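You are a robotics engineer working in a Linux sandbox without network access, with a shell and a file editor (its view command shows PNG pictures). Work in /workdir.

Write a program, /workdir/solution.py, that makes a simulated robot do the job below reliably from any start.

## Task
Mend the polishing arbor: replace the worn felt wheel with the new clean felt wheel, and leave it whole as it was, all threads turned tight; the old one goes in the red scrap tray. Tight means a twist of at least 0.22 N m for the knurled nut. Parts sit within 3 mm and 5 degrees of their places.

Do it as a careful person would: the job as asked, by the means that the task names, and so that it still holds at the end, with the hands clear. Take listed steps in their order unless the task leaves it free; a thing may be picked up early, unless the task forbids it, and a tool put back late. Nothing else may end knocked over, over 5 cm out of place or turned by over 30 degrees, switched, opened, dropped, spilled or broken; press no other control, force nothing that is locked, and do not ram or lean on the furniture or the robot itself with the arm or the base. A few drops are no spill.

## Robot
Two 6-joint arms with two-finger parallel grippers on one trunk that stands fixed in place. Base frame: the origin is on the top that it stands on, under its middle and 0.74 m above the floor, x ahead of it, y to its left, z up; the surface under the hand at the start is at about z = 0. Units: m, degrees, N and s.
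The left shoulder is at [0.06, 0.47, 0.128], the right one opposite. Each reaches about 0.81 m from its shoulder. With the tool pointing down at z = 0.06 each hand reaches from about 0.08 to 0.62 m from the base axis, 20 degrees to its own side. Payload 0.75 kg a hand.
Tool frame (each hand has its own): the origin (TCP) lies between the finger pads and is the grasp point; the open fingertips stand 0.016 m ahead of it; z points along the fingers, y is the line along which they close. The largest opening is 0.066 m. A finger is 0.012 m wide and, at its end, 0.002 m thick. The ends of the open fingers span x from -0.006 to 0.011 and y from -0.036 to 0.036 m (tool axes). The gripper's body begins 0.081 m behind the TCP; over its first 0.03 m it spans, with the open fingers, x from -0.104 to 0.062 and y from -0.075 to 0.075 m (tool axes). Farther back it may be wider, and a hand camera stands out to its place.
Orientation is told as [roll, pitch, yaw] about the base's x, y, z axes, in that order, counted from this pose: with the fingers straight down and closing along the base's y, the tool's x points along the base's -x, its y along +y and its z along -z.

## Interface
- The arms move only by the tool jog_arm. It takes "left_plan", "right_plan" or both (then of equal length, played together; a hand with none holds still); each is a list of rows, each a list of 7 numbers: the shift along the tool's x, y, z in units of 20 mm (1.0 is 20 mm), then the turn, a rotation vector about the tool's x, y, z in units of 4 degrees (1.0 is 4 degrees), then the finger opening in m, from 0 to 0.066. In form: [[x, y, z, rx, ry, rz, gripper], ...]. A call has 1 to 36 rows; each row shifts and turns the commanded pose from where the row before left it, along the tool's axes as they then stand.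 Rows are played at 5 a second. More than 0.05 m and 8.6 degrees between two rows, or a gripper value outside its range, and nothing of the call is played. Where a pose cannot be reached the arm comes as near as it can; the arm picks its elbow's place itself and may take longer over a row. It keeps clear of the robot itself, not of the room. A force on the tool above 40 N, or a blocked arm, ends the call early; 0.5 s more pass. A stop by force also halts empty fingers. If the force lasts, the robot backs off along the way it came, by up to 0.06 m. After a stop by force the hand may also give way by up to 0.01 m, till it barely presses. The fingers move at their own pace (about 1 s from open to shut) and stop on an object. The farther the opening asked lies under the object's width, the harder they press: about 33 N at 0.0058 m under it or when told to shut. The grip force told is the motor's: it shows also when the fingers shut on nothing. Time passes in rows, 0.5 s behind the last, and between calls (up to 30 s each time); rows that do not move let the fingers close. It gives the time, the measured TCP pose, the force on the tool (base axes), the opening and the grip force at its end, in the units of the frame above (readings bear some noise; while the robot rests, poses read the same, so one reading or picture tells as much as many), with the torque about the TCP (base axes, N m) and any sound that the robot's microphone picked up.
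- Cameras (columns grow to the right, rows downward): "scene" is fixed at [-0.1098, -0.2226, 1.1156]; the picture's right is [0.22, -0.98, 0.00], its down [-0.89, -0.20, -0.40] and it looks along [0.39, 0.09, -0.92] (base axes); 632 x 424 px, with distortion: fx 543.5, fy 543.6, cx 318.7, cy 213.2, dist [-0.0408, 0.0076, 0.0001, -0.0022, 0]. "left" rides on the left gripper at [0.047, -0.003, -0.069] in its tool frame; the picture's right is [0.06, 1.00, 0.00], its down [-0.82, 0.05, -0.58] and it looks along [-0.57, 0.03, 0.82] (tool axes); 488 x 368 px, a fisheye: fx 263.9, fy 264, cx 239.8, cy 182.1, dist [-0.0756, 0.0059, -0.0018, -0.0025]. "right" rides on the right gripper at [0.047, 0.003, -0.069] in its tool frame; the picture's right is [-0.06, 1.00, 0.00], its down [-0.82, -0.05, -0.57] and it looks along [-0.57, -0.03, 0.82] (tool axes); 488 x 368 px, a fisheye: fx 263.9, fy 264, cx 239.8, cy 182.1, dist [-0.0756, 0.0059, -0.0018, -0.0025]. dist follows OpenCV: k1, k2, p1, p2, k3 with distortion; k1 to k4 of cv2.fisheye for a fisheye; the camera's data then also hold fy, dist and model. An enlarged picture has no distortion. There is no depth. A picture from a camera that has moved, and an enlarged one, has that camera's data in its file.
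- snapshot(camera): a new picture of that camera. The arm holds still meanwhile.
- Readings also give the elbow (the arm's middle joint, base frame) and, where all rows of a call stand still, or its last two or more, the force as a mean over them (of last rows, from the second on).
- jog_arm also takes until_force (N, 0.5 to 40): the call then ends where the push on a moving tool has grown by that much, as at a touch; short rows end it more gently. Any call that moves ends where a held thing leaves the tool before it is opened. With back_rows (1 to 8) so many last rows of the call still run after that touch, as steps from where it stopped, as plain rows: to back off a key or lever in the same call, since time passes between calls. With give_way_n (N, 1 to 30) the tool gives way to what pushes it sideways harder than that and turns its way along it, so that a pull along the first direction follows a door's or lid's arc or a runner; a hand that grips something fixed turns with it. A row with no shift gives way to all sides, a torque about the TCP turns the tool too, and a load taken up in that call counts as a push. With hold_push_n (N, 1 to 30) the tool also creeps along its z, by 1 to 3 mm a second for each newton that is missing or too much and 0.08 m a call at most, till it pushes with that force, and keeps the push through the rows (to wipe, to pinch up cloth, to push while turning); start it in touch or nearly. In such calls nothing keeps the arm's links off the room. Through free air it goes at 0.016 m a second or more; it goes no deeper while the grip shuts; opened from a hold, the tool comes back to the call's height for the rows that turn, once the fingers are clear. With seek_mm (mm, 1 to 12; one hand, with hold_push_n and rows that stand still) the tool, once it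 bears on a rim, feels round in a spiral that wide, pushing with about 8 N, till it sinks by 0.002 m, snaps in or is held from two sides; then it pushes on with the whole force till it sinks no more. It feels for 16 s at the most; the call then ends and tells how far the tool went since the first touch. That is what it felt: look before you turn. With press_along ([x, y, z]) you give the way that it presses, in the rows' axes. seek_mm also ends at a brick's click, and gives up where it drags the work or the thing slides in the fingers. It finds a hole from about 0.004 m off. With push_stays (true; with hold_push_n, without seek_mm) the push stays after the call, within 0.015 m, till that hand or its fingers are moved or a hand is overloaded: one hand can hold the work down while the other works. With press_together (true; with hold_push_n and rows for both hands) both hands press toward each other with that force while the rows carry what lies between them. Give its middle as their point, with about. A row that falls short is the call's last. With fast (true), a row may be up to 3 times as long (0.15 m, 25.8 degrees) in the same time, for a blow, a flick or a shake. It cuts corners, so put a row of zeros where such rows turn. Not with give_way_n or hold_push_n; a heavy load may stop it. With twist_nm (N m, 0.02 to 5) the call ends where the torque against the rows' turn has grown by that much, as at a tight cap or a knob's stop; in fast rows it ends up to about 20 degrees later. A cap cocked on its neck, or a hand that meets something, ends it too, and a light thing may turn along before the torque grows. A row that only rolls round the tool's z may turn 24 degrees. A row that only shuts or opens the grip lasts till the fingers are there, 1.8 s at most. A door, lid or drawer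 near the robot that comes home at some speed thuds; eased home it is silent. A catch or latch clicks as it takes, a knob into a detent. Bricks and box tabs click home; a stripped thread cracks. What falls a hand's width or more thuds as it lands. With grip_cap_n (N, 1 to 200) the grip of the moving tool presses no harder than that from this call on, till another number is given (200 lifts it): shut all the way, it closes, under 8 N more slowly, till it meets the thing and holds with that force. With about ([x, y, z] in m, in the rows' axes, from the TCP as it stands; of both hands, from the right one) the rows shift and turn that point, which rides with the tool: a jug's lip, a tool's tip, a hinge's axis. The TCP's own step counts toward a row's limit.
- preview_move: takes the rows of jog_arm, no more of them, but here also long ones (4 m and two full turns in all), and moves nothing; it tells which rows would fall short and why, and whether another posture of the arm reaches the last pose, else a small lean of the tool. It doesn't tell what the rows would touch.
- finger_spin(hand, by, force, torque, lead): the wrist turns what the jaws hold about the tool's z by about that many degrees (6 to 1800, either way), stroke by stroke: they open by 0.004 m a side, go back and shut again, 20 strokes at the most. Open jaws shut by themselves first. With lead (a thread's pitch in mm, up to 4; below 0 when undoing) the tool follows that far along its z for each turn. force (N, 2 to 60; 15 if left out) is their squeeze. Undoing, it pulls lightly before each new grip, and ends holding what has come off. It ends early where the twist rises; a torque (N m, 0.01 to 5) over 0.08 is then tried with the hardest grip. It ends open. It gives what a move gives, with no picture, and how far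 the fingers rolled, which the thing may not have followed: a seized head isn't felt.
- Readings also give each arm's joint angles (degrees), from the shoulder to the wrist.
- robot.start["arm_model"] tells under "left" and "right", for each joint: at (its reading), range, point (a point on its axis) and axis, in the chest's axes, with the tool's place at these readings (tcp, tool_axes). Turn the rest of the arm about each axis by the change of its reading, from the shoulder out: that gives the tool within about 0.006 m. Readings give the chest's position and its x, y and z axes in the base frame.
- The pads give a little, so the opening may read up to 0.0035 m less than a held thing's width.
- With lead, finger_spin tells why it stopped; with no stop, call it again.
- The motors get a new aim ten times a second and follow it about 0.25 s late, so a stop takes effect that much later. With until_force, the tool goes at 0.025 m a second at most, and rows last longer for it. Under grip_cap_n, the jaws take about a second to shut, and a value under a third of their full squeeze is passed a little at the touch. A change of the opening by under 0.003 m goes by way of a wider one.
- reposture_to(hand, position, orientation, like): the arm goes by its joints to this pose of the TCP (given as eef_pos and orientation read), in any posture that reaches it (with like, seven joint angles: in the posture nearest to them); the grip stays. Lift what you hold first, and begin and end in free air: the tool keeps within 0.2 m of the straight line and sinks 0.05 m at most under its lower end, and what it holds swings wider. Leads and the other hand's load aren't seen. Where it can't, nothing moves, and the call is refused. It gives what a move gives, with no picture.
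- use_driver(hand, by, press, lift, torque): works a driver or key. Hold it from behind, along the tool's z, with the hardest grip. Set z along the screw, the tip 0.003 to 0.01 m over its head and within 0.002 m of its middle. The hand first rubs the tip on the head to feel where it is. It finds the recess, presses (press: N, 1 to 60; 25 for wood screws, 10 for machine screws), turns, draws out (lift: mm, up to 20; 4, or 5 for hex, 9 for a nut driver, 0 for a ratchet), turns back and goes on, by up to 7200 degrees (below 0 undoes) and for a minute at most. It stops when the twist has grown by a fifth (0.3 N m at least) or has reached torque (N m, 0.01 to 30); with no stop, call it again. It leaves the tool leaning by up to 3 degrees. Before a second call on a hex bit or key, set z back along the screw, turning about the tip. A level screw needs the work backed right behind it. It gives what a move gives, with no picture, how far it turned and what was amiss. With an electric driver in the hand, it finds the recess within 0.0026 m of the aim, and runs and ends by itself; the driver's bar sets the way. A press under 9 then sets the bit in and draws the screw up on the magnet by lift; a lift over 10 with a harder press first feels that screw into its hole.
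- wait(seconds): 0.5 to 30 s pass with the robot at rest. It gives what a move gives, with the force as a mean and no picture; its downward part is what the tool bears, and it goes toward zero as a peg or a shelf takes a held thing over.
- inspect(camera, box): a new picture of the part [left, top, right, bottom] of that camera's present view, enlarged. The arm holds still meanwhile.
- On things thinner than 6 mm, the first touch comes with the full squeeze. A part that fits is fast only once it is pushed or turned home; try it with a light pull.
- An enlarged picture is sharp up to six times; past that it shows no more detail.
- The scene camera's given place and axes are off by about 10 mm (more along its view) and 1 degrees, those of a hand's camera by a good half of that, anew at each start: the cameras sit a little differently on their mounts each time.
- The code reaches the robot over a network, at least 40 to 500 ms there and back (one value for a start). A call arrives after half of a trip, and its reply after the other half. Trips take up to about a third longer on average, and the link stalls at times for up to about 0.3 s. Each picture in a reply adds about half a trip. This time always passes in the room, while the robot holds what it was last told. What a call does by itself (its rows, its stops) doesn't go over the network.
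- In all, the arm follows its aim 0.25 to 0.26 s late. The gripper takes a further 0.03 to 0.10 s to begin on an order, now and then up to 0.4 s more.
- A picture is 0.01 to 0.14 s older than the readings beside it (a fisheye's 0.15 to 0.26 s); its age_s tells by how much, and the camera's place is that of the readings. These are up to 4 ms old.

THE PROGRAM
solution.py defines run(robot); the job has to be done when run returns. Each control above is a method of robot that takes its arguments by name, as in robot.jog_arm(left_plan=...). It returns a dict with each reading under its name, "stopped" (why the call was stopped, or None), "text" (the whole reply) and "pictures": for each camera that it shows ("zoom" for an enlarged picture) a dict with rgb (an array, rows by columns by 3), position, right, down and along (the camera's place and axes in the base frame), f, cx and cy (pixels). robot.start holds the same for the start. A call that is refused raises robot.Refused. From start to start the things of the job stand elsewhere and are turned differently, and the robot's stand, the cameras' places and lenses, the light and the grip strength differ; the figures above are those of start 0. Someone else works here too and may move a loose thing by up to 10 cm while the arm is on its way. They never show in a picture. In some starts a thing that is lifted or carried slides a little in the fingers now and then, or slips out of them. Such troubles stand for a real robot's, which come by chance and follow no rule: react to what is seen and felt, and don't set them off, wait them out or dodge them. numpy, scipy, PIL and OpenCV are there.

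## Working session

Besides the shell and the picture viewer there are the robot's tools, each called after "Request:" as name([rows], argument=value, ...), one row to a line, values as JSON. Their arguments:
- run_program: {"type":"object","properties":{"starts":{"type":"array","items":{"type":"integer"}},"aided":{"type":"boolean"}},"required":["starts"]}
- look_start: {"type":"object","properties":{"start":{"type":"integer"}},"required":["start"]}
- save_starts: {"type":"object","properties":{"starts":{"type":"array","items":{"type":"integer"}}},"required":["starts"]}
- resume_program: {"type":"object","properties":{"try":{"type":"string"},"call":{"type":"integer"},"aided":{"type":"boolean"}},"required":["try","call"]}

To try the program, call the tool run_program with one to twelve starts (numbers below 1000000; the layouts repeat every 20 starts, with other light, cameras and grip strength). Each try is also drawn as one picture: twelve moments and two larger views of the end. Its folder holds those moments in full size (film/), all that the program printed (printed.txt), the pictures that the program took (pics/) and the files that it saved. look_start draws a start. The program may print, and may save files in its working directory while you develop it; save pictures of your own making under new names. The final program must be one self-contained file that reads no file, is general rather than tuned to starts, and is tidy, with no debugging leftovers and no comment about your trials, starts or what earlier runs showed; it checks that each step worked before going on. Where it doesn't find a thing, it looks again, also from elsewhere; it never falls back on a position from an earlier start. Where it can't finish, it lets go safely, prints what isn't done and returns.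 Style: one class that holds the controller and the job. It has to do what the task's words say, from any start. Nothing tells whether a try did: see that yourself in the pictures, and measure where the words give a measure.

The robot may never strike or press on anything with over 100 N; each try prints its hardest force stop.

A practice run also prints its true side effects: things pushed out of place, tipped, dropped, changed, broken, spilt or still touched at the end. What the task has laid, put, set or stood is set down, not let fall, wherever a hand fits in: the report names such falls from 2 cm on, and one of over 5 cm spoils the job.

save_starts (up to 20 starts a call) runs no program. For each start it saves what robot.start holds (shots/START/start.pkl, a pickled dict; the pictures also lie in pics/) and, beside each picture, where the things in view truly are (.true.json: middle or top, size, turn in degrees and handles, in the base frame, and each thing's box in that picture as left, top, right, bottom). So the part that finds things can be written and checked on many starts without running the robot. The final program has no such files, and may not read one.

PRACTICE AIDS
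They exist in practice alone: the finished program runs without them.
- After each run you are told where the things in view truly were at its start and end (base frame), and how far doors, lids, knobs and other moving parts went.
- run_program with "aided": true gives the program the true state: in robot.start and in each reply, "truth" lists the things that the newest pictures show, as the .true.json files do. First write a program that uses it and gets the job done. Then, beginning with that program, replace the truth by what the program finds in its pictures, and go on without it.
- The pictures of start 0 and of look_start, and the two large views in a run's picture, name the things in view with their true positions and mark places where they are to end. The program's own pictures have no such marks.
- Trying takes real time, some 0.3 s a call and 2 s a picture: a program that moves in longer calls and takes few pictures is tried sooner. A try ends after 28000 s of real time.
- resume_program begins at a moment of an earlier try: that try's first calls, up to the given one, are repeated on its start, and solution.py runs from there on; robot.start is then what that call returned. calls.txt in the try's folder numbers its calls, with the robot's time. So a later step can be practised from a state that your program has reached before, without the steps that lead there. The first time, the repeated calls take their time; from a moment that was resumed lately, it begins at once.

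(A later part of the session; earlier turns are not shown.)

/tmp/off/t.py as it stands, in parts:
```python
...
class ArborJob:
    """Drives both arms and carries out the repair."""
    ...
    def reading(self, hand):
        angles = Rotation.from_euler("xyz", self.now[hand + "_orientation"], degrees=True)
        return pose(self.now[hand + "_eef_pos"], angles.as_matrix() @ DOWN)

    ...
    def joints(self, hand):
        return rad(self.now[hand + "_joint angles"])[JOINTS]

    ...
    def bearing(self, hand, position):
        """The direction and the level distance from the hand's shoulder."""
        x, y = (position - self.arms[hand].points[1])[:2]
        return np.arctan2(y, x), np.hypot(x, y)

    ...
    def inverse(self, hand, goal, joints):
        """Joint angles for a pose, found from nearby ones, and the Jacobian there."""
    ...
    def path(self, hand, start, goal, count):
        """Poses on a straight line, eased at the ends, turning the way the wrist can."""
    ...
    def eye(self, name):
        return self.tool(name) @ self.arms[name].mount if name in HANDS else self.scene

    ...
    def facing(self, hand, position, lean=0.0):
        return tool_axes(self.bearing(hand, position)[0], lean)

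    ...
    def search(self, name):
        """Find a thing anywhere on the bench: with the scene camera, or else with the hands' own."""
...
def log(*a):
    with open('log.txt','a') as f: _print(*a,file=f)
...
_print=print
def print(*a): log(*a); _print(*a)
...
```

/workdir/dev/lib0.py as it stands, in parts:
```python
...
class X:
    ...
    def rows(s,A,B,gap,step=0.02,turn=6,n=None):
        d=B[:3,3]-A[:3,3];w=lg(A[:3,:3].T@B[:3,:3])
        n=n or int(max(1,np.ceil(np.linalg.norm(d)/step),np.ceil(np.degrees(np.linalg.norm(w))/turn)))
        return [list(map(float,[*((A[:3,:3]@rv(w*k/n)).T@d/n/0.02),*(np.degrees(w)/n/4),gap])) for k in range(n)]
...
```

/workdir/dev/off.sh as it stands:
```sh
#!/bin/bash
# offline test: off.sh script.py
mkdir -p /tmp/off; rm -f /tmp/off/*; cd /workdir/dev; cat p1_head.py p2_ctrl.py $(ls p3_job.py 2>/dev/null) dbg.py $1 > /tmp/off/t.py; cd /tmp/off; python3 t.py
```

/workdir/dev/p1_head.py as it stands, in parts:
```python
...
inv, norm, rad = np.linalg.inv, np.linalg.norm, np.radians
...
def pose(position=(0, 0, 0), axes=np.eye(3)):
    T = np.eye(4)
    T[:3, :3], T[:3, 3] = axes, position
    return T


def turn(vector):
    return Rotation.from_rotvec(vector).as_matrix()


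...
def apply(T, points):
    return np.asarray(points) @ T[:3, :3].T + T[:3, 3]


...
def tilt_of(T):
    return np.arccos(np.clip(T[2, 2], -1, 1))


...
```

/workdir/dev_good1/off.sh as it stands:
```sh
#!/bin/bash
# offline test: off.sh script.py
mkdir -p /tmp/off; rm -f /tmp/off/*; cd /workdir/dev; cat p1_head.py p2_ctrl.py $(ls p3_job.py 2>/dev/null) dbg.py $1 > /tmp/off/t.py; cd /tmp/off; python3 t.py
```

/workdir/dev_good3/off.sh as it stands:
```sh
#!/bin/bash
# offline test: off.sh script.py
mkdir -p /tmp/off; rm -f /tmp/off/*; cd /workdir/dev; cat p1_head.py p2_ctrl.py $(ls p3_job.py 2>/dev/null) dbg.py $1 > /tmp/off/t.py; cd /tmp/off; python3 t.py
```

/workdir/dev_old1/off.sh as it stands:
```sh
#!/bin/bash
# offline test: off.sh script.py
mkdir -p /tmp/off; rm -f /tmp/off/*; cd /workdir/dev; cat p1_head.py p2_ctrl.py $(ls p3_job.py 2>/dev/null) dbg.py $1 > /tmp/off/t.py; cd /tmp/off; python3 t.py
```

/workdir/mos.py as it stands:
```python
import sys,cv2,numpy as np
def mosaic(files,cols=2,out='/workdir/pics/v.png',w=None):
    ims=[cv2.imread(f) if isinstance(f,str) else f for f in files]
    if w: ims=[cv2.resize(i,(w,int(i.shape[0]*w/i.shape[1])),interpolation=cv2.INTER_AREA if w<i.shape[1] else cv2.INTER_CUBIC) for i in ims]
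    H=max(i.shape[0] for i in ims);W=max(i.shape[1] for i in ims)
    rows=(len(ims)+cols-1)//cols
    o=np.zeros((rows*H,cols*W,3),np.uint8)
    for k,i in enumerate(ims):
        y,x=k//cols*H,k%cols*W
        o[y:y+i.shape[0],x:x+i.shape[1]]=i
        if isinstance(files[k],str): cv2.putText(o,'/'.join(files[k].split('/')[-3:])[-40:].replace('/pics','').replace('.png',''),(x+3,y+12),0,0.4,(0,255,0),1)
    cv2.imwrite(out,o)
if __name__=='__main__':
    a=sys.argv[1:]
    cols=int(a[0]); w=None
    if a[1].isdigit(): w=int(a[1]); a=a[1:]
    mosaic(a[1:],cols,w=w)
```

View /workdir/pics/v.png

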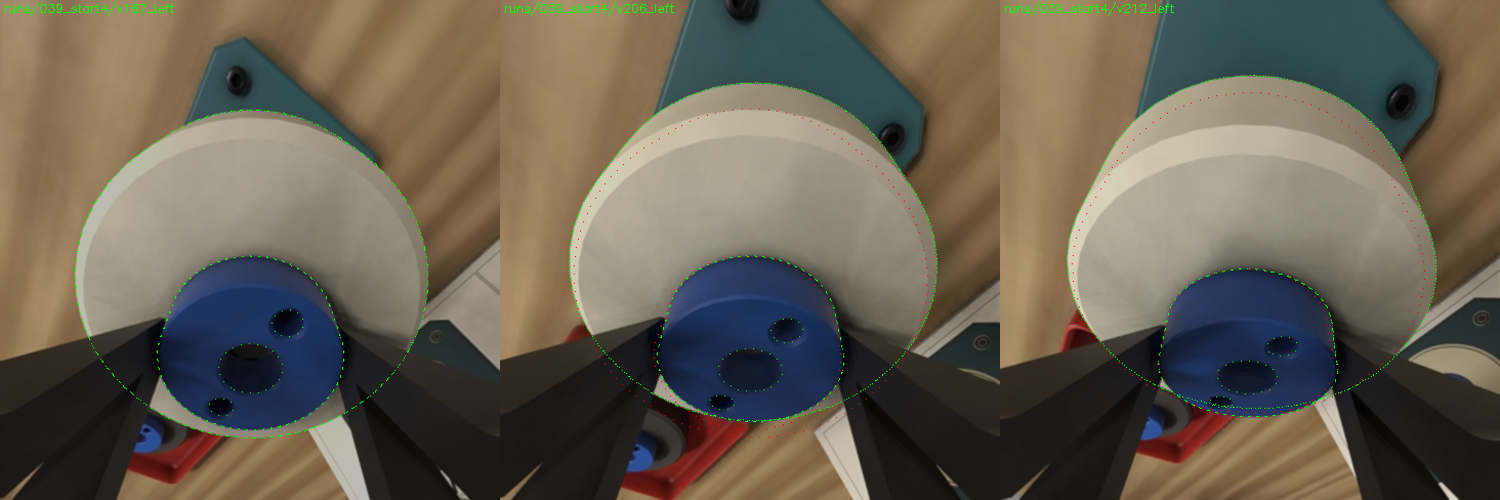

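```bash
cd /workdir/runs; python3 - <<'EOF'
import glob,re
n=0
for f in sorted(glob.glob('0[2-3]*_start*/log.txt')):
    if f[:3] not in ('020','021','022','023','024','025','037','038','039'): continue
    n+=1
    L=open(f).read().split('\n'); step=''
    for i,l in enumerate(L):
        if l.startswith('STEP'): step=l[5:]
        if 'slipped out' in l:
            p=next(x for x in L[i::-1] if x.startswith('#'))
            q=next((x for x in L[i:] if x.startswith('NOTE')),'')
            print(f[:-8],step[:8],l[13:24],re.search(r'[lr] \d+',p).group(0),re.search(r'\[.*?\]',p).group(0),'->',q[5:90])
print(n)
EOF
```

```text
020_start1 fit_nut nut slipped l 11 [201.4 261.   86.8] -> nut [197.5 260.5  -1.6] tilt 0.8 yaw -1.2 
020_start1 fit_nut nut slipped l 6 [195.4 262.4 184. ] -> nut [310.6 340.1  -4.7] tilt 0.2 yaw 5.5 
020_start2 scrap_wo worn wheel  r 2 [ 310.9 -256.6   74.4] -> worn wheel [ 310.6 -255.7    3.5] tilt 0.9 yaw 69.4 
021_start1 scrap_wo worn wheel  r 11 [256.   63.1 165.3] -> worn wheel [261.9  74.5  73.3] tilt 0.3 yaw -89.7 stack
021_start1 mount_cl clean wheel l 12 [345.7 287.1 113.4] -> clean wheel [338.9 287.5   0.3] tilt 2.0 yaw 25.4 
021_start1 mount_cl clean wheel l 11 [269.6 345.  102.5] -> clean wheel [261.8 346.6   1.3] tilt 2.1 yaw 26.9 
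021_start1 mount_cl clean wheel l 6 [282.4 220.1 188.4] -> clean wheel [281.4 224.2  -0.1] tilt 0.6 yaw -77.2 
021_start9 remove_n nut slipped l 3 [142.8 181.3  35.4] -> nut [143.2 180.8  -1.2] tilt 0.8 yaw -0.7 
021_start9 mount_cl clean wheel l 11 [332.7 170.4 115.1] -> clean wheel [331.9 170.6  -1.4] tilt 0.3 yaw -14.2 
021_start9 mount_cl clean wheel l 12 [332.3 171.  107.6] -> clean wheel [330.2 172.5  -1.3] tilt 0.3 yaw -12.4 
023_start101 remove_n nut slipped l 3 [ 80.2 200.5  36.8] -> nut [ 81.  198.   -1.2] tilt 1.7 yaw 1.4 
023_start102 fit_nut nut slipped r 6 [ 137.8 -180.2  186.5] -> nut [ 174.5 -192.2   -2.2] tilt 1.2 yaw 5.8 
023_start118 scrap_wo worn wheel  r 12 [252.   20.4 189.4] -> worn wheel [257.6  20.3  72.5] tilt 0.1 yaw -88.2 stack
025_start123 mount_cl clean wheel l 12 [392.5 159.4 114. ] -> clean wheel [387.6 159.3   0.5] tilt 0.7 yaw 40.9 
025_start125 remove_n nut slipped r 9 [191.7 -49.4 192.9] -> nut [ 154.7 -144.     0. ] tilt 0.0 yaw 2.5 
025_start128 mount_cl clean wheel l 5 [363.1 227.  185.5] -> clean wheel [353.7 231.9   1.2] tilt 2.1 yaw -46.6 
025_start128 fit_nut nut slipped l 12 [138.6 157.9  74.3] -> nut [142.4 157.7  -0.1] tilt 1.4 yaw -1.5 
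025_start128 fit_nut nut slipped l 11 [139.1 159.5  90.1] -> nut [ 57.7 156.9  -7.4] tilt 1.5 yaw 0.4 
025_start130 remove_n nut slipped r 6 [  81.5 -199.1   93. ] -> nut [ 100.8 -231.9   -7.2] tilt 2.9 yaw -3.9 
025_start130 fit_nut nut slipped r 11 [  81.9 -202.    75.7] -> nut [  83.6 -210.8   -7.8] tilt 1.9 yaw 13.6 
025_start130 fit_nut nut slipped r 6 [  76.  -205.4  178.5] -> nut [  63.9 -220.1   -7.7] tilt 4.4 yaw -20.3 
037_start205 mount_cl clean wheel l 11 [229.6 158.2 116.2] -> clean wheel [226.4 154.7   1.7] tilt 0.5 yaw 48.6  
037_start224 scrap_wo worn wheel  r 11 [306.5  11.8 188.4] -> worn wheel [305.6  19.   72.9] tilt 0.3 yaw -88.1 stack 
037_start224 fit_nut nut slipped l 11 [140.  182.1  86.3] -> nut [153.4 195.2  -1.4] tilt 1.3 yaw -2.9  
037_start224 fit_nut nut slipped l 3 [180.7 199.1  36. ] -> nut [180.1 201.   -0.7] tilt 0.2 yaw 1.0  
038_start101 remove_n nut slipped l 3 [ 82.5 198.9  34.7] -> nut [ 82.8 196.9  -0.8] tilt 1.4 yaw 0.4  
038_start101 scrap_wo worn wheel  r 12 [255.7  65.1 172.1] -> worn wheel [261.7  74.3  72.6] tilt 0.2 yaw -89.9 stack 
038_start101 scrap_wo worn wheel  r 11 [ 259.5 -146.1  193.1] -> worn wheel [260.4 -40.2  21.5] tilt 12.8 yaw -100.4  
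038_start101 scrap_wo worn wheel  r 11 [258.6 -38.5 121.7] -> worn wheel [263.7 -39.4  22.9] tilt 12.4 yaw 82.2  
038_start125 fit_nut nut slipped r 6 [  75.8 -183.8  185.3] -> nut [ 109.  -216.    -2.8] tilt 3.7 yaw 6.6  
038_start128 fit_nut nut slipped l 11 [140.1 158.4  81.2] -> nut [145.8 159.8  -0.1] tilt 1.4 yaw -0.9  
038_start2 scrap_wo worn wheel  r 12 [302.9 -31.  186.1] -> worn wheel [303.8 -30.5  73.1] tilt 0.2 yaw -86.6 stack 
038_start205 remove_n nut slipped r 7 [201.7 -35.1 184.7] -> 
038_start9 fit_nut nut slipped l 11 [ 70.8 153.5  88.8] -> nut [ 71.7 153.4  -2.3] tilt 1.6 yaw 0.5  
038_start9 fit_nut nut slipped l 11 [ 75.9 150.7  88.2] -> nut [ 72.4 154.9  -1.5] tilt 2.1 yaw 0.5  
039_start5 scrap_wo worn wheel  r 12 [202.1 -31.7 186.2] -> worn wheel [202.7 -30.9  73.2] tilt 0.1 yaw -87.8 stack 
039_start9 remove_n nut slipped l 14 [324.4  34.  147.5] -> nut [300.5  16.4 125.7] tilt 0.6 yaw 2.8 stack 
79
```

```bash
cd /workdir/runs; sed -n '/STEP mount/,/^#165/p' 039_start4/log.txt | cut -c1-200 | head -40; cd ..; ls runs/039_start4/v16*png; python3 -c "
import json,glob
for f in sorted(glob.glob('shots/*/pics/*scene.true.json'))[:200:12]:
    d=json.load(open(f)); d=d if isinstance(d,list) else d.get('things',d)
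    print([ {k:v for k,v in t.items() if k!='box'} for t in d if 'leaf' in t['name']])
"
```

```text
STEP mount_clean_wheel
#156 295s jog_ar r 6  [ 311.  -213.1  191.1] [3.3, -14.2, 46.8] F [0.9, 0.6, -4.6] M 0.0 g 0.0659 0.2 
#157 298s jog_ar r 11  [ 259.8 -430.9  240.8] [1.7, 3.5, 13.9] F [0.5, 0.0, -3.7] M -0.03 g 0.0659 0.1 
#158 302s jog_ar l 18  [300.8  18.3 166.7] [2.7, -6.8, -60.5] F [-4.9, 11.3, -4.6] M 0.0 g 0.0657 0.1 
CREEP mm   0.0  -0.2   0.1 deg   0.0   0.0   0.0
   fit v160 0.79 stud:0.15 flange:0.89 screw:0.79 plate:0.86 fill 0.94 moved mm  -0.5  -0.8  -0.2 deg  -0.1   0.2   0.0
   fit v160 0.77 stud:0.17 flange:0.91 screw:0.79 plate:0.78 fill 0.94 moved mm  -0.5  -0.8  -0.2 deg  -0.2   0.2   0.0
   fit v160 0.76 stud:0.15 flange:0.87 screw:0.74 plate:0.83 fill 0.94 moved mm  -0.5  -0.8  -0.2 deg  -0.1   0.2   0.0
   fit v160 0.78 stud:0.17 flange:0.93 screw:0.79 plate:0.81 fill 0.94 moved mm   0.0  -0.0  -0.0 deg  -0.1   0.2   0.0
CREEP mm   0.0   0.1   0.0 deg   0.0   0.0   0.0
   fit v163 0.77 stud:0.14 flange:0.92 screw:0.75 plate:0.81 fill 0.95 moved mm  -0.3  -0.0  -0.1 deg   0.0   0.1   0.1
   fit v163 0.79 stud:0.12 flange:0.92 screw:0.81 plate:0.83 fill 0.95 moved mm  -0.3  -0.1  -0.2 deg   0.0   0.1   0.1
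   fit v163 0.78 stud:0.17 flange:0.92 screw:0.78 plate:0.81 fill 0.95 moved mm  -0.3  -0.1  -0.1 deg   0.0   0.1   0.1
   fit v163 0.78 stud:0.17 flange:0.96 screw:0.78 plate:0.80 fill 0.95 moved mm  -0.0  -0.0  -0.0 deg   0.0   0.1   0.1
#164 311s jog_ar l 2  [303.4  19.4 167.9] [2.1, -6.2, -60.2] F [-7.2, 12.3, -3.7] M 0.01 g 0.0657 0.1 
#165 314s jog_ar l 9  [319.2 199.3 180.4] [1.5, -8.1, -52.1] F [6.1, -6.8, 2.3] M 0.02 g 0.0657 0.1 
runs/039_start4/v160_left.png
runs/039_start4/v163_left.png
runs/039_start4/v168_left.png
[{'name': 'leaflet', 'centre': [0.537, 0.221, 0.133], 'size': [0.42, 0.193, 0.265], 'yaw': -86.0, 'tilt': 0, 'foot_top_z': [0.0, 0.265]}]
[{'name': 'leaflet', 'centre': [0.458, 0.117, 0.133], 'size': [0.42, 0.193, 0.265], 'yaw': -78.0, 'tilt': 0, 'foot_top_z': [0.0, 0.265]}]
[{'name': 'leaflet', 'centre': [0.555, 0.012, 0.133], 'size': [0.42, 0.193, 0.265], 'yaw': -84.0, 'tilt': 0, 'foot_top_z': [0.0, 0.265]}]
[{'name': 'leaflet', 'centre': [0.578, -0.105, 0.133], 'size': [0.42, 0.193, 0.265], 'yaw': -83.0, 'tilt': 0, 'foot_top_z': [0.0, 0.265]}]
[{'name': 'leaflet', 'centre': [0.591, 0.0, 0.133], 'size': [0.42, 0.193, 0.265], 'yaw': -94.0, 'tilt': 0, 'foot_top_z': [0.0, 0.265]}]
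[{'name': 'leaflet', 'centre': [0.542, 0.009, 0.133], 'size': [0.42, 0.193, 0.265], 'yaw': -98.0, 'tilt': 0, 'foot_top_z': [0.0, 0.265]}]
[{'name': 'leaflet', 'centre': [0.539, 0.118, 0.133], 'size': [0.42, 0.193, 0.265], 'yaw': -83.0, 'tilt': 0, 'foot_top_z': [0.0, 0.265]}]
[{'name': 'leaflet', 'centre': [0.555, 0.012, 0.133], 'size': [0.42, 0.193, 0.265], 'yaw': -84.0, 'tilt': 0, 'foot_top_z': [0.0, 0.265]}]
[{'name': 'leaflet', 'centre': [0.578, -0.105, 0.133], 'size': [0.42, 0.193, 0.265], 'yaw': -83.0, 'tilt': 0, 'foot_top_z': [0.0, 0.265]}]
[{'name': 'leaflet', 'centre': [0.591, 0.0, 0.133], 'size': [0.42, 0.193, 0.265], 'yaw': -94.0, 'tilt': 0, 'foot_top_z': [0.0, 0.265]}]
```

```bash
cd /workdir; cat > dev/t47.py <<'EOF'
import glob
def fits(d):
    out=[]
    with open(d+'/fits.pkl','rb') as f:
        while True:
            try: out.append(pickle.load(f))
            except EOFError: return out
for d in ['/workdir/runs/039_start4']+sorted(glob.glob('/workdir/runs/03[789]_start*')):
    try: s=pickle.load(open(d+'/state_scrap_worn_wheel.pkl','rb'))
    except FileNotFoundError: continue
    seat=s['seat']; rows={}
    for n,shape,g,a,k,T,sc in fits(d):
        if n>s['_n'] and shape[0].name=='bore' and norm((T-seat)[:2,3])<0.02 and sc>0.5: rows[n]=T
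    _print(d[-12:],' | '.join('%4.1f %4.1f h%4.1f t%3.1f'%(*((T-seat)[:3,3]*1e3),np.degrees(tilt_of(T))) for n,T in list(rows.items())[1:6]))
EOF
bash dev/off.sh t47.py; grep -h 'LOWER clean' runs/03[78]_start*/log.txt | cut -c18-200 | head -40
```

```text
s/039_start4 -0.5  0.5 h34.8 t7.6 | -0.9  0.3 h35.0 t8.1 | -1.5  0.1 h34.9 t9.3 | -2.6 -0.5 h35.6 t10.2 | -3.8 -1.2 h36.6 t10.9
037_start205 -0.0  1.0 h 0.4 t0.1 | -0.5  0.6 h-0.1 t0.2
037_start217  0.0 -0.7 h41.3 t1.3 | -0.6 -0.7 h-0.2 t0.2 | -0.2 -0.0 h-0.5 t0.2
037_start218 -0.3 -0.3 h 0.1 t0.1 | -0.3  0.5 h 0.1 t0.1
037_start224 -0.5  0.5 h14.2 t1.5 | -0.5  0.1 h 0.1 t0.1 | -0.5  0.2 h 0.0 t0.1
037_start230  0.5 -0.0 h22.7 t2.4 |  1.7 -0.8 h 0.6 t0.4 |  1.2 -0.1 h 0.3 t0.4
037_start235 -0.5 -0.0 h 0.1 t0.1 | -0.3  0.4 h-0.3 t0.2
037_start251 -0.0 -0.4 h-0.2 t0.2 | -0.0 -0.3 h-0.3 t0.1
037_start277  0.4 -0.3 h45.1 t0.1 | -0.4 -0.8 h-0.1 t0.1 |  0.1 -0.3 h-0.2 t0.2
037_start278 -0.3 -0.2 h 0.1 t0.1 |  0.2 -0.0 h 0.5 t0.3
037_start284 -0.3 -0.1 h 0.3 t0.2 | -0.7 -0.1 h 0.3 t0.1
037_start285  0.4 -0.1 h41.2 t1.3 |  1.1  0.9 h 0.1 t0.1 |  0.1  0.6 h 0.0 t0.2
037_start289  0.3  0.2 h13.9 t1.4 |  0.7 -0.4 h-0.1 t0.2 |  0.6 -0.4 h 0.4 t0.4
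s/038_start1 -0.4  0.3 h-0.4 t0.2 | -0.1 -0.2 h-0.5 t0.2
038_start101  0.1  0.0 h-0.4 t0.3 |  0.4 -0.2 h-0.3 t0.3
038_start102  0.4 -0.0 h 0.1 t0.1 | -0.0 -0.2 h-0.0 t0.2
038_start118 -0.4 -0.2 h 0.2 t0.2 | -0.1 -0.2 h 0.1 t0.1
038_start123 -0.1 -0.5 h 0.1 t0.2 | -0.0  0.2 h 0.0 t0.2
038_start125  0.7 -0.5 h42.0 t1.3 |  0.1  1.4 h15.9 t1.8 |  0.5  0.9 h 0.2 t0.1 | -0.2 -0.1 h 0.2 t0.2
038_start128 -0.4  0.0 h 0.3 t0.1 |  0.6  0.2 h-0.4 t0.3
038_start130  0.7 -0.8 h 0.3 t0.2 |  0.3  0.4 h 0.5 t0.2
s/038_start2 -0.1 -0.2 h 0.5 t0.1 | -0.2 -0.2 h 0.3 t0.2
038_start224 -0.1  0.1 h 0.5 t0.1 | -0.3  0.5 h 0.4 t0.1
s/038_start9  0.7 -0.2 h 0.0 t0.2 |  0.3 -0.3 h 0.5 t0.2
s/039_start1  0.2  0.3 h-0.6 t0.3 |  0.5  0.0 h-0.5 t0.4
/039_start10  0.4 -0.7 h-0.2 t0.2 |  0.4 -0.1 h-0.2 t0.2
s/039_start2 -0.0  0.2 h23.0 t2.4 |  0.7 -0.3 h 0.4 t0.2 |  0.4 -0.1 h 0.0 t0.1
s/039_start3 -0.0 -0.2 h 0.4 t0.3 |  0.1 -0.3 h 0.1 t0.2
s/039_start4 -0.5  0.5 h34.8 t7.6 | -0.9  0.3 h35.0 t8.1 | -1.5  0.1 h34.9 t9.3 | -2.6 -0.5 h35.6 t10.2 | -3.8 -1.2 h36.6 t10.9
s/039_start6 -0.3  0.0 h 0.1 t0.1 |  0.2 -0.0 h-0.2 t0.2
s/039_start8 -0.7 -0.1 h 0.0 t0.2 | -0.3 -0.1 h 0.0 t0.1
s/039_start9  0.5  0.2 h 0.4 t0.4 | -0.3  0.5 h 0.3 t0.0
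 56.6/2 55.9/3 52.0/2 47.8/2 45.3/3 41.4/2 38.1/2 35.2/1 32.7/2 30.6/3 27.6/2 26.3/2 22.2/2 19.9/2 17.2/1 14.0/4 10.6/4 8.4/4 6.2/4 1.4/2 0.4/10 0.4/14
 58.9/3 56.4/2 53.7/3 52.2/3 50.6/3 44.1/1 42.1/7 41.6/10 41.4/10
 43.9/1 41.5/4 38.5/3 36.9/3 34.9/3 31.0/2 26.7/3 25.1/4 22.3/4 20.4/4 17.6/4 13.9/4 11.2/4 8.4/5 5.8/4 2.8/3 0.5/5 -0.2/15
 58.7/2 58.4/2 57.0/2 48.8/2 47.5/4 44.5/2 41.7/2 38.1/3 35.5/4 33.0/2 30.7/3 28.3/4 24.8/4 22.4/4 19.3/3 16.3/4 12.1/3 10.5/4 7.4/5 3.7/3 1.0/2 0.0/11 0.0/13
 59.5/2 56.4/2 51.7/2 50.8/1 48.0/0 47.0/3 42.4/5 38.7/3 35.9/-1 33.9/2 28.2/3 25.3/3 23.7/4 20.8/4 19.1/5 17.4/9 15.4/12 14.5/14
 13.2/3 10.9/6 8.4/3 6.0/5 2.5/5 0.1/12 0.1/14
 60.6/1 60.1/3 53.7/3 53.2/3 50.2/3 45.1/2 44.8/2 41.7/10 37.0/3 35.3/4 32.1/2 28.9/2 26.5/4 25.1/6 24.3/10 22.9/14
 25.6/1 21.8/3 19.8/0 18.7/4 15.7/4 12.1/3 8.8/3 6.4/3 3.5/4 0.5/7 0.5/14
 59.3/3 55.9/-1 48.5/2 48.3/-1 44.1/-1 42.0/2 41.5/6 37.1/2 33.4/2 29.9/3 28.3/2 25.1/2 23.8/2 21.4/3 18.8/2 15.1/3 13.5/4 9.5/4 7.6/4 3.8/5 0.4/7 0.2/12 0.1/14
 58.0/2 55.3/3 51.5/2 48.7/1 45.7/1 42.7/2 40.6/8 34.6/4 33.6/1 31.7/2 28.8/2 26.1/2 23.2/2 18.3/3 15.8/2 13.4/1 10.0/0 9.3/2 3.5/3 1.5/2 0.1/12 -0.2/14
 57.9/4 57.9/1 51.8/2 47.9/3 47.5/-2 47.2/3
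 48.4/1 44.5/2 41.6/5 41.6/8 35.4/3 33.1/2 30.7/3 26.7/3 23.5/3 20.1/4 18.2/4 14.0/3 11.3/2 9.0/3 6.3/5 3.5/4 1.0/4 0.0/13 -0.1/14
 57.9/2 55.2/-2 52.4/4 48.6/2 45.7/2 45.8/2 42.0/6 37.0/4 33.7/2 29.9/1 28.0/-1 24.6/3 21.2/4 20.7/3 15.9/2 12.9/3 9.7/3 8.8/1 3.8/3 1.9/5 0.4/10 0.1/15
 58.6/-2 54.9/-2 52.9/3 49.4/3 46.5/3 44.4/2 42.5/2 37.1/3 36.8/1 32.6/4 29.5/3 27.8/4 23.7/3 21.3/2 18.7/2 15.9/3 12.1/4 9.7/4 7.6/5 4.3/3 1.0/4 0.3/12 0.2/14
 55.6/1 52.2/2 49.0/2 47.9/-4 44.1/3 41.7/4 41.4/9 41.2/9
 41.9/1 39.3/2 36.1/1 33.6/2 30.7/3 27.8/3 25.2/3 21.9/4 19.1/5 16.9/5 13.4/3 10.0/3 8.0/5 5.7/7 3.2/6 0.6/5 0.4/12 -0.0/16
 59.4/2 59.1/2 54.7/2 53.6/2 49.5/3 45.5/1 42.5/4 41.8/9 36.4/2 33.7/1 30.5/2 27.7/2 25.5/3 22.9/0 22.1/4 21.0/5 16.3/4 16.1/10 14.3/14
 14.8/1 12.6/2 9.4/3 7.0/3 3.5/2 3.0/4 -0.1/10 -0.2/14
 58.5/2 56.3/0 51.9/2 51.3/2 46.4/1 44.0/1 42.7/1 39.1/2 36.2/1 33.5/3 30.6/2 25.9/3 24.9/2 21.8/3 19.0/2 16.3/2 12.7/3 9.2/2 5.3/2 3.7/2 -0.3/2 -0.4/11 -0.5/14
 59.2/2 54.8/2 53.0/2 49.0/2 46.2/3 44.5/2 42.2/2 38.9/2 35.4/1 33.4/2 30.0/3 27.4/2 24.7/2 22.0/4 18.0/3 15.5/4 13.1/3 9.3/3 6.6/2 5.9/12 5.7/15
 58.6/1 57.6/1 55.2/2 52.5/3 48.6/2 45.6/1 43.0/3 41.0/2 37.4/2 35.5/3 32.2/2 28.3/2 24.3/2 23.1/2 19.8/3 16.4/3 13.4/2 11.1/1 7.9/3 4.6/2 2.4/2 0.1/7 -0.0/12 -0.0/14
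 59.5/-0 59.1/4 54.1/1 51.4/2 49.9/1 42.6/2 41.7/5 37.2/1 33.2/2 32.9/3 30.0/4 27.4/1 25.1/1 23.8/4 20.3/3 16.2/2 15.3/4 11.6/5 7.6/2 5.4/3 2.3/3 0.3/8 0.2/12 0.1/16
 59.9/3 58.6/-1 55.7/2 49.6/2 47.1/1 44.1/2 40.5/-1 37.4/2 35.1/2 31.8/2 30.4/2 26.8/1 25.1/2 21.7/3 18.4/3 15.9/3 13.0/3 9.5/3 7.1/3 3.5/3 0.6/3 0.0/12 0.0/14
 61.7/2 56.6/2 53.5/2 51.3/1 48.1/1 44.6/1 42.5/2 42.3/4 41.9/6
 43.3/3 42.6/3 36.7/3 33.0/-1 30.8/2 28.5/3 25.4/3 22.3/4 20.2/7 18.9/9 17.8/9 17.3/12 16.5/16
 13.8/1 10.7/4 9.1/3 5.9/4 3.0/4 1.1/5 0.2/10 0.1/14
 56.7/2 54.6/1 51.5/2 47.7/1 44.4/2 44.3/1 40.3/0 38.3/1 34.5/1 32.3/1 29.6/2 26.7/2 23.5/1 22.3/-2 17.4/2 16.0/-2 11.4/2 10.1/-3 7.0/3 4.1/3 3.1/3 0.2/10 0.2/12 0.2/14
 57.5/3 54.0/3 52.2/1 50.0/0 47.5/2 43.8/3 43.0/1 36.9/3 35.0/2 31.1/2 28.7/3 26.1/2 23.8/3 20.4/2 17.9/2 16.4/3 13.6/3 9.5/3 7.2/4 4.1/3 1.4/3 0.3/9 0.2/14
 59.5/2 52.6/2 52.1/-1 48.4/-1 47.9/1 44.4/1 42.2/3 39.6/2 35.5/2 32.6/3 31.6/2 26.4/3 25.2/-3 20.8/2 18.1/-0 15.3/2 13.2/3 10.5/3 6.9/2 3.9/2 1.0/2 0.3/10 0.3/12
 57.9/3 56.2/3 50.8/2 48.9/3 46.0/-3 46.0/2 43.5/2 38.0/2 36.4/2 31.9/0 30.0/0 28.8/1 21.5/2 21.2/-1 18.7/5 18.0/4 13.3/8 13.2/8 11.9/10 9.8/11 4.2/8 0.6/12 0.5/14
 56.0/2 53.0/2 50.1/0 47.7/2 47.2/1 42.0/2 37.8/2 37.2/2 33.4/2 33.1/2 26.5/2 25.6/3 21.5/2 18.1/2 16.7/2 13.2/2 9.9/2 8.2/3 3.9/2 0.2/3 -0.0/9 -0.0/14
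```

```bash
cd /workdir; cat > dev/t48.py <<'EOF'
st=pickle.load(open('/workdir/shots/0/start.pkl','rb'))
s=ArborJob(SimpleNamespace(start=st))
arm=s.arms['right']; _print(arm.points, np.degrees(arm.limits).T, st['right_elbow'])
def elbow(p,axes=None):
    p=np.array(p); q=s.joints('right'); T0=s.reading('right'); G=pose(p,s.facing('right',p) if axes is None else axes)
    for T in s.path('right',T0,G,10): q=s.inverse('right',T,q)[0]
    T=np.eye(4)
    for axis,point,angle in list(zip(arm.axes,arm.points,q-arm.zero))[:2]:
        R=turn(axis*angle); T=T@pose(point-R@point,R)
    return (apply(T,st['right_elbow'])*1e3).round(), np.degrees(q).round()
for name,p in [('start',(0.3,-0.47,0.325)),('park',(0.26,-0.423,0.24)),('blocked',(0.232,-0.365,0.258)),('path ok',(0.245,-0.35,0.25)),('park2',(0.30,-0.43,0.24)),('park3',(0.29,-0.47,0.22)),('spot',(0.08,-0.24,0.19)),('spot',(0.08,-0.2,0.19)),('spot',(0.08,-0.2,0.23)),('flip',(0,-0.21,0.19)),('tray',(0.21,-0.26,0.19)),('look',(0.05,-0.17,0.24)),('look',(0.27,-0.26,0.24))]:
    _print(name,p,'d %.2f'%s.bearing('right',np.array(p))[1],*elbow(p))
EOF
bash dev/off.sh t48.py; python3 mos.py 5 380 $(for i in $(seq 0 19); do ls shots/$i/pics/*scene.png shots/$((i+200))/pics/*scene.png 2>/dev/null | head -1; done)
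```

```text
[[ 0.06   -0.4698  0.08  ]
 [ 0.06   -0.4698  0.128 ]
 [ 0.0182 -0.4699  0.431 ]
 [ 0.2081 -0.4695  0.4936]
 [ 0.3031 -0.4693  0.5249]
 [ 0.3019 -0.4696  0.4202]] [[-175. -104.    2. -175. -105. -175.]
 [ 175.   70.  178.  175.  126.  175.]] [0.0181, -0.4703, 0.4311]
start (0.3, -0.47, 0.325) d 0.24 [  15. -470.  431.] [ -0. -20.  91.   0. 108.  -0.]
park (0.26, -0.423, 0.24) d 0.21 [ -31. -492.  419.] [ 13. -29. 115.  -0.  94.  -0.]
blocked (0.232, -0.365, 0.258) d 0.20 [ -22. -520.  419.] [ 31. -30. 112.   0.  98.  -0.]
path ok (0.245, -0.35, 0.25) d 0.22 [  -6. -513.  424.] [ 33. -26. 111.  -0.  95.  -0.]
park2 (0.3, -0.43, 0.24) d 0.24 [   4. -479.  429.] [  9. -22. 110.  -0.  92.  -0.]
park3 (0.29, -0.47, 0.22) d 0.23 [ -10. -470.  426.] [ -0. -24. 116.  -0.  89.  -0.]
spot (0.08, -0.24, 0.19) d 0.23 [  55. -537.  427.] [ 85. -24. 121.  -0.  83.  -0.]
spot (0.08, -0.2, 0.19) d 0.27 [  58. -496.  433.] [ 86. -16. 114.  -0.  82.  -0.]
spot (0.08, -0.2, 0.23) d 0.27 [  58. -499.  433.] [ 86. -17. 107.  -0.  90.  -0.]
flip (0, -0.21, 0.19) d 0.27 [  67. -499.  432.] [103. -17. 115.  -0.  82.  -0.]
tray (0.21, -0.26, 0.19) d 0.26 [  38. -502.  431.] [ 54. -19. 117.  -0.  82.  -0.]
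look (0.05, -0.17, 0.24) d 0.30 [  60. -470.  434.] [ 92. -11. 100.  -0.  91.  -0.]
look (0.27, -0.26, 0.24) d 0.30 [  58. -472.  434.] [ 45. -12. 101.  -0.  91.  -0.]
```

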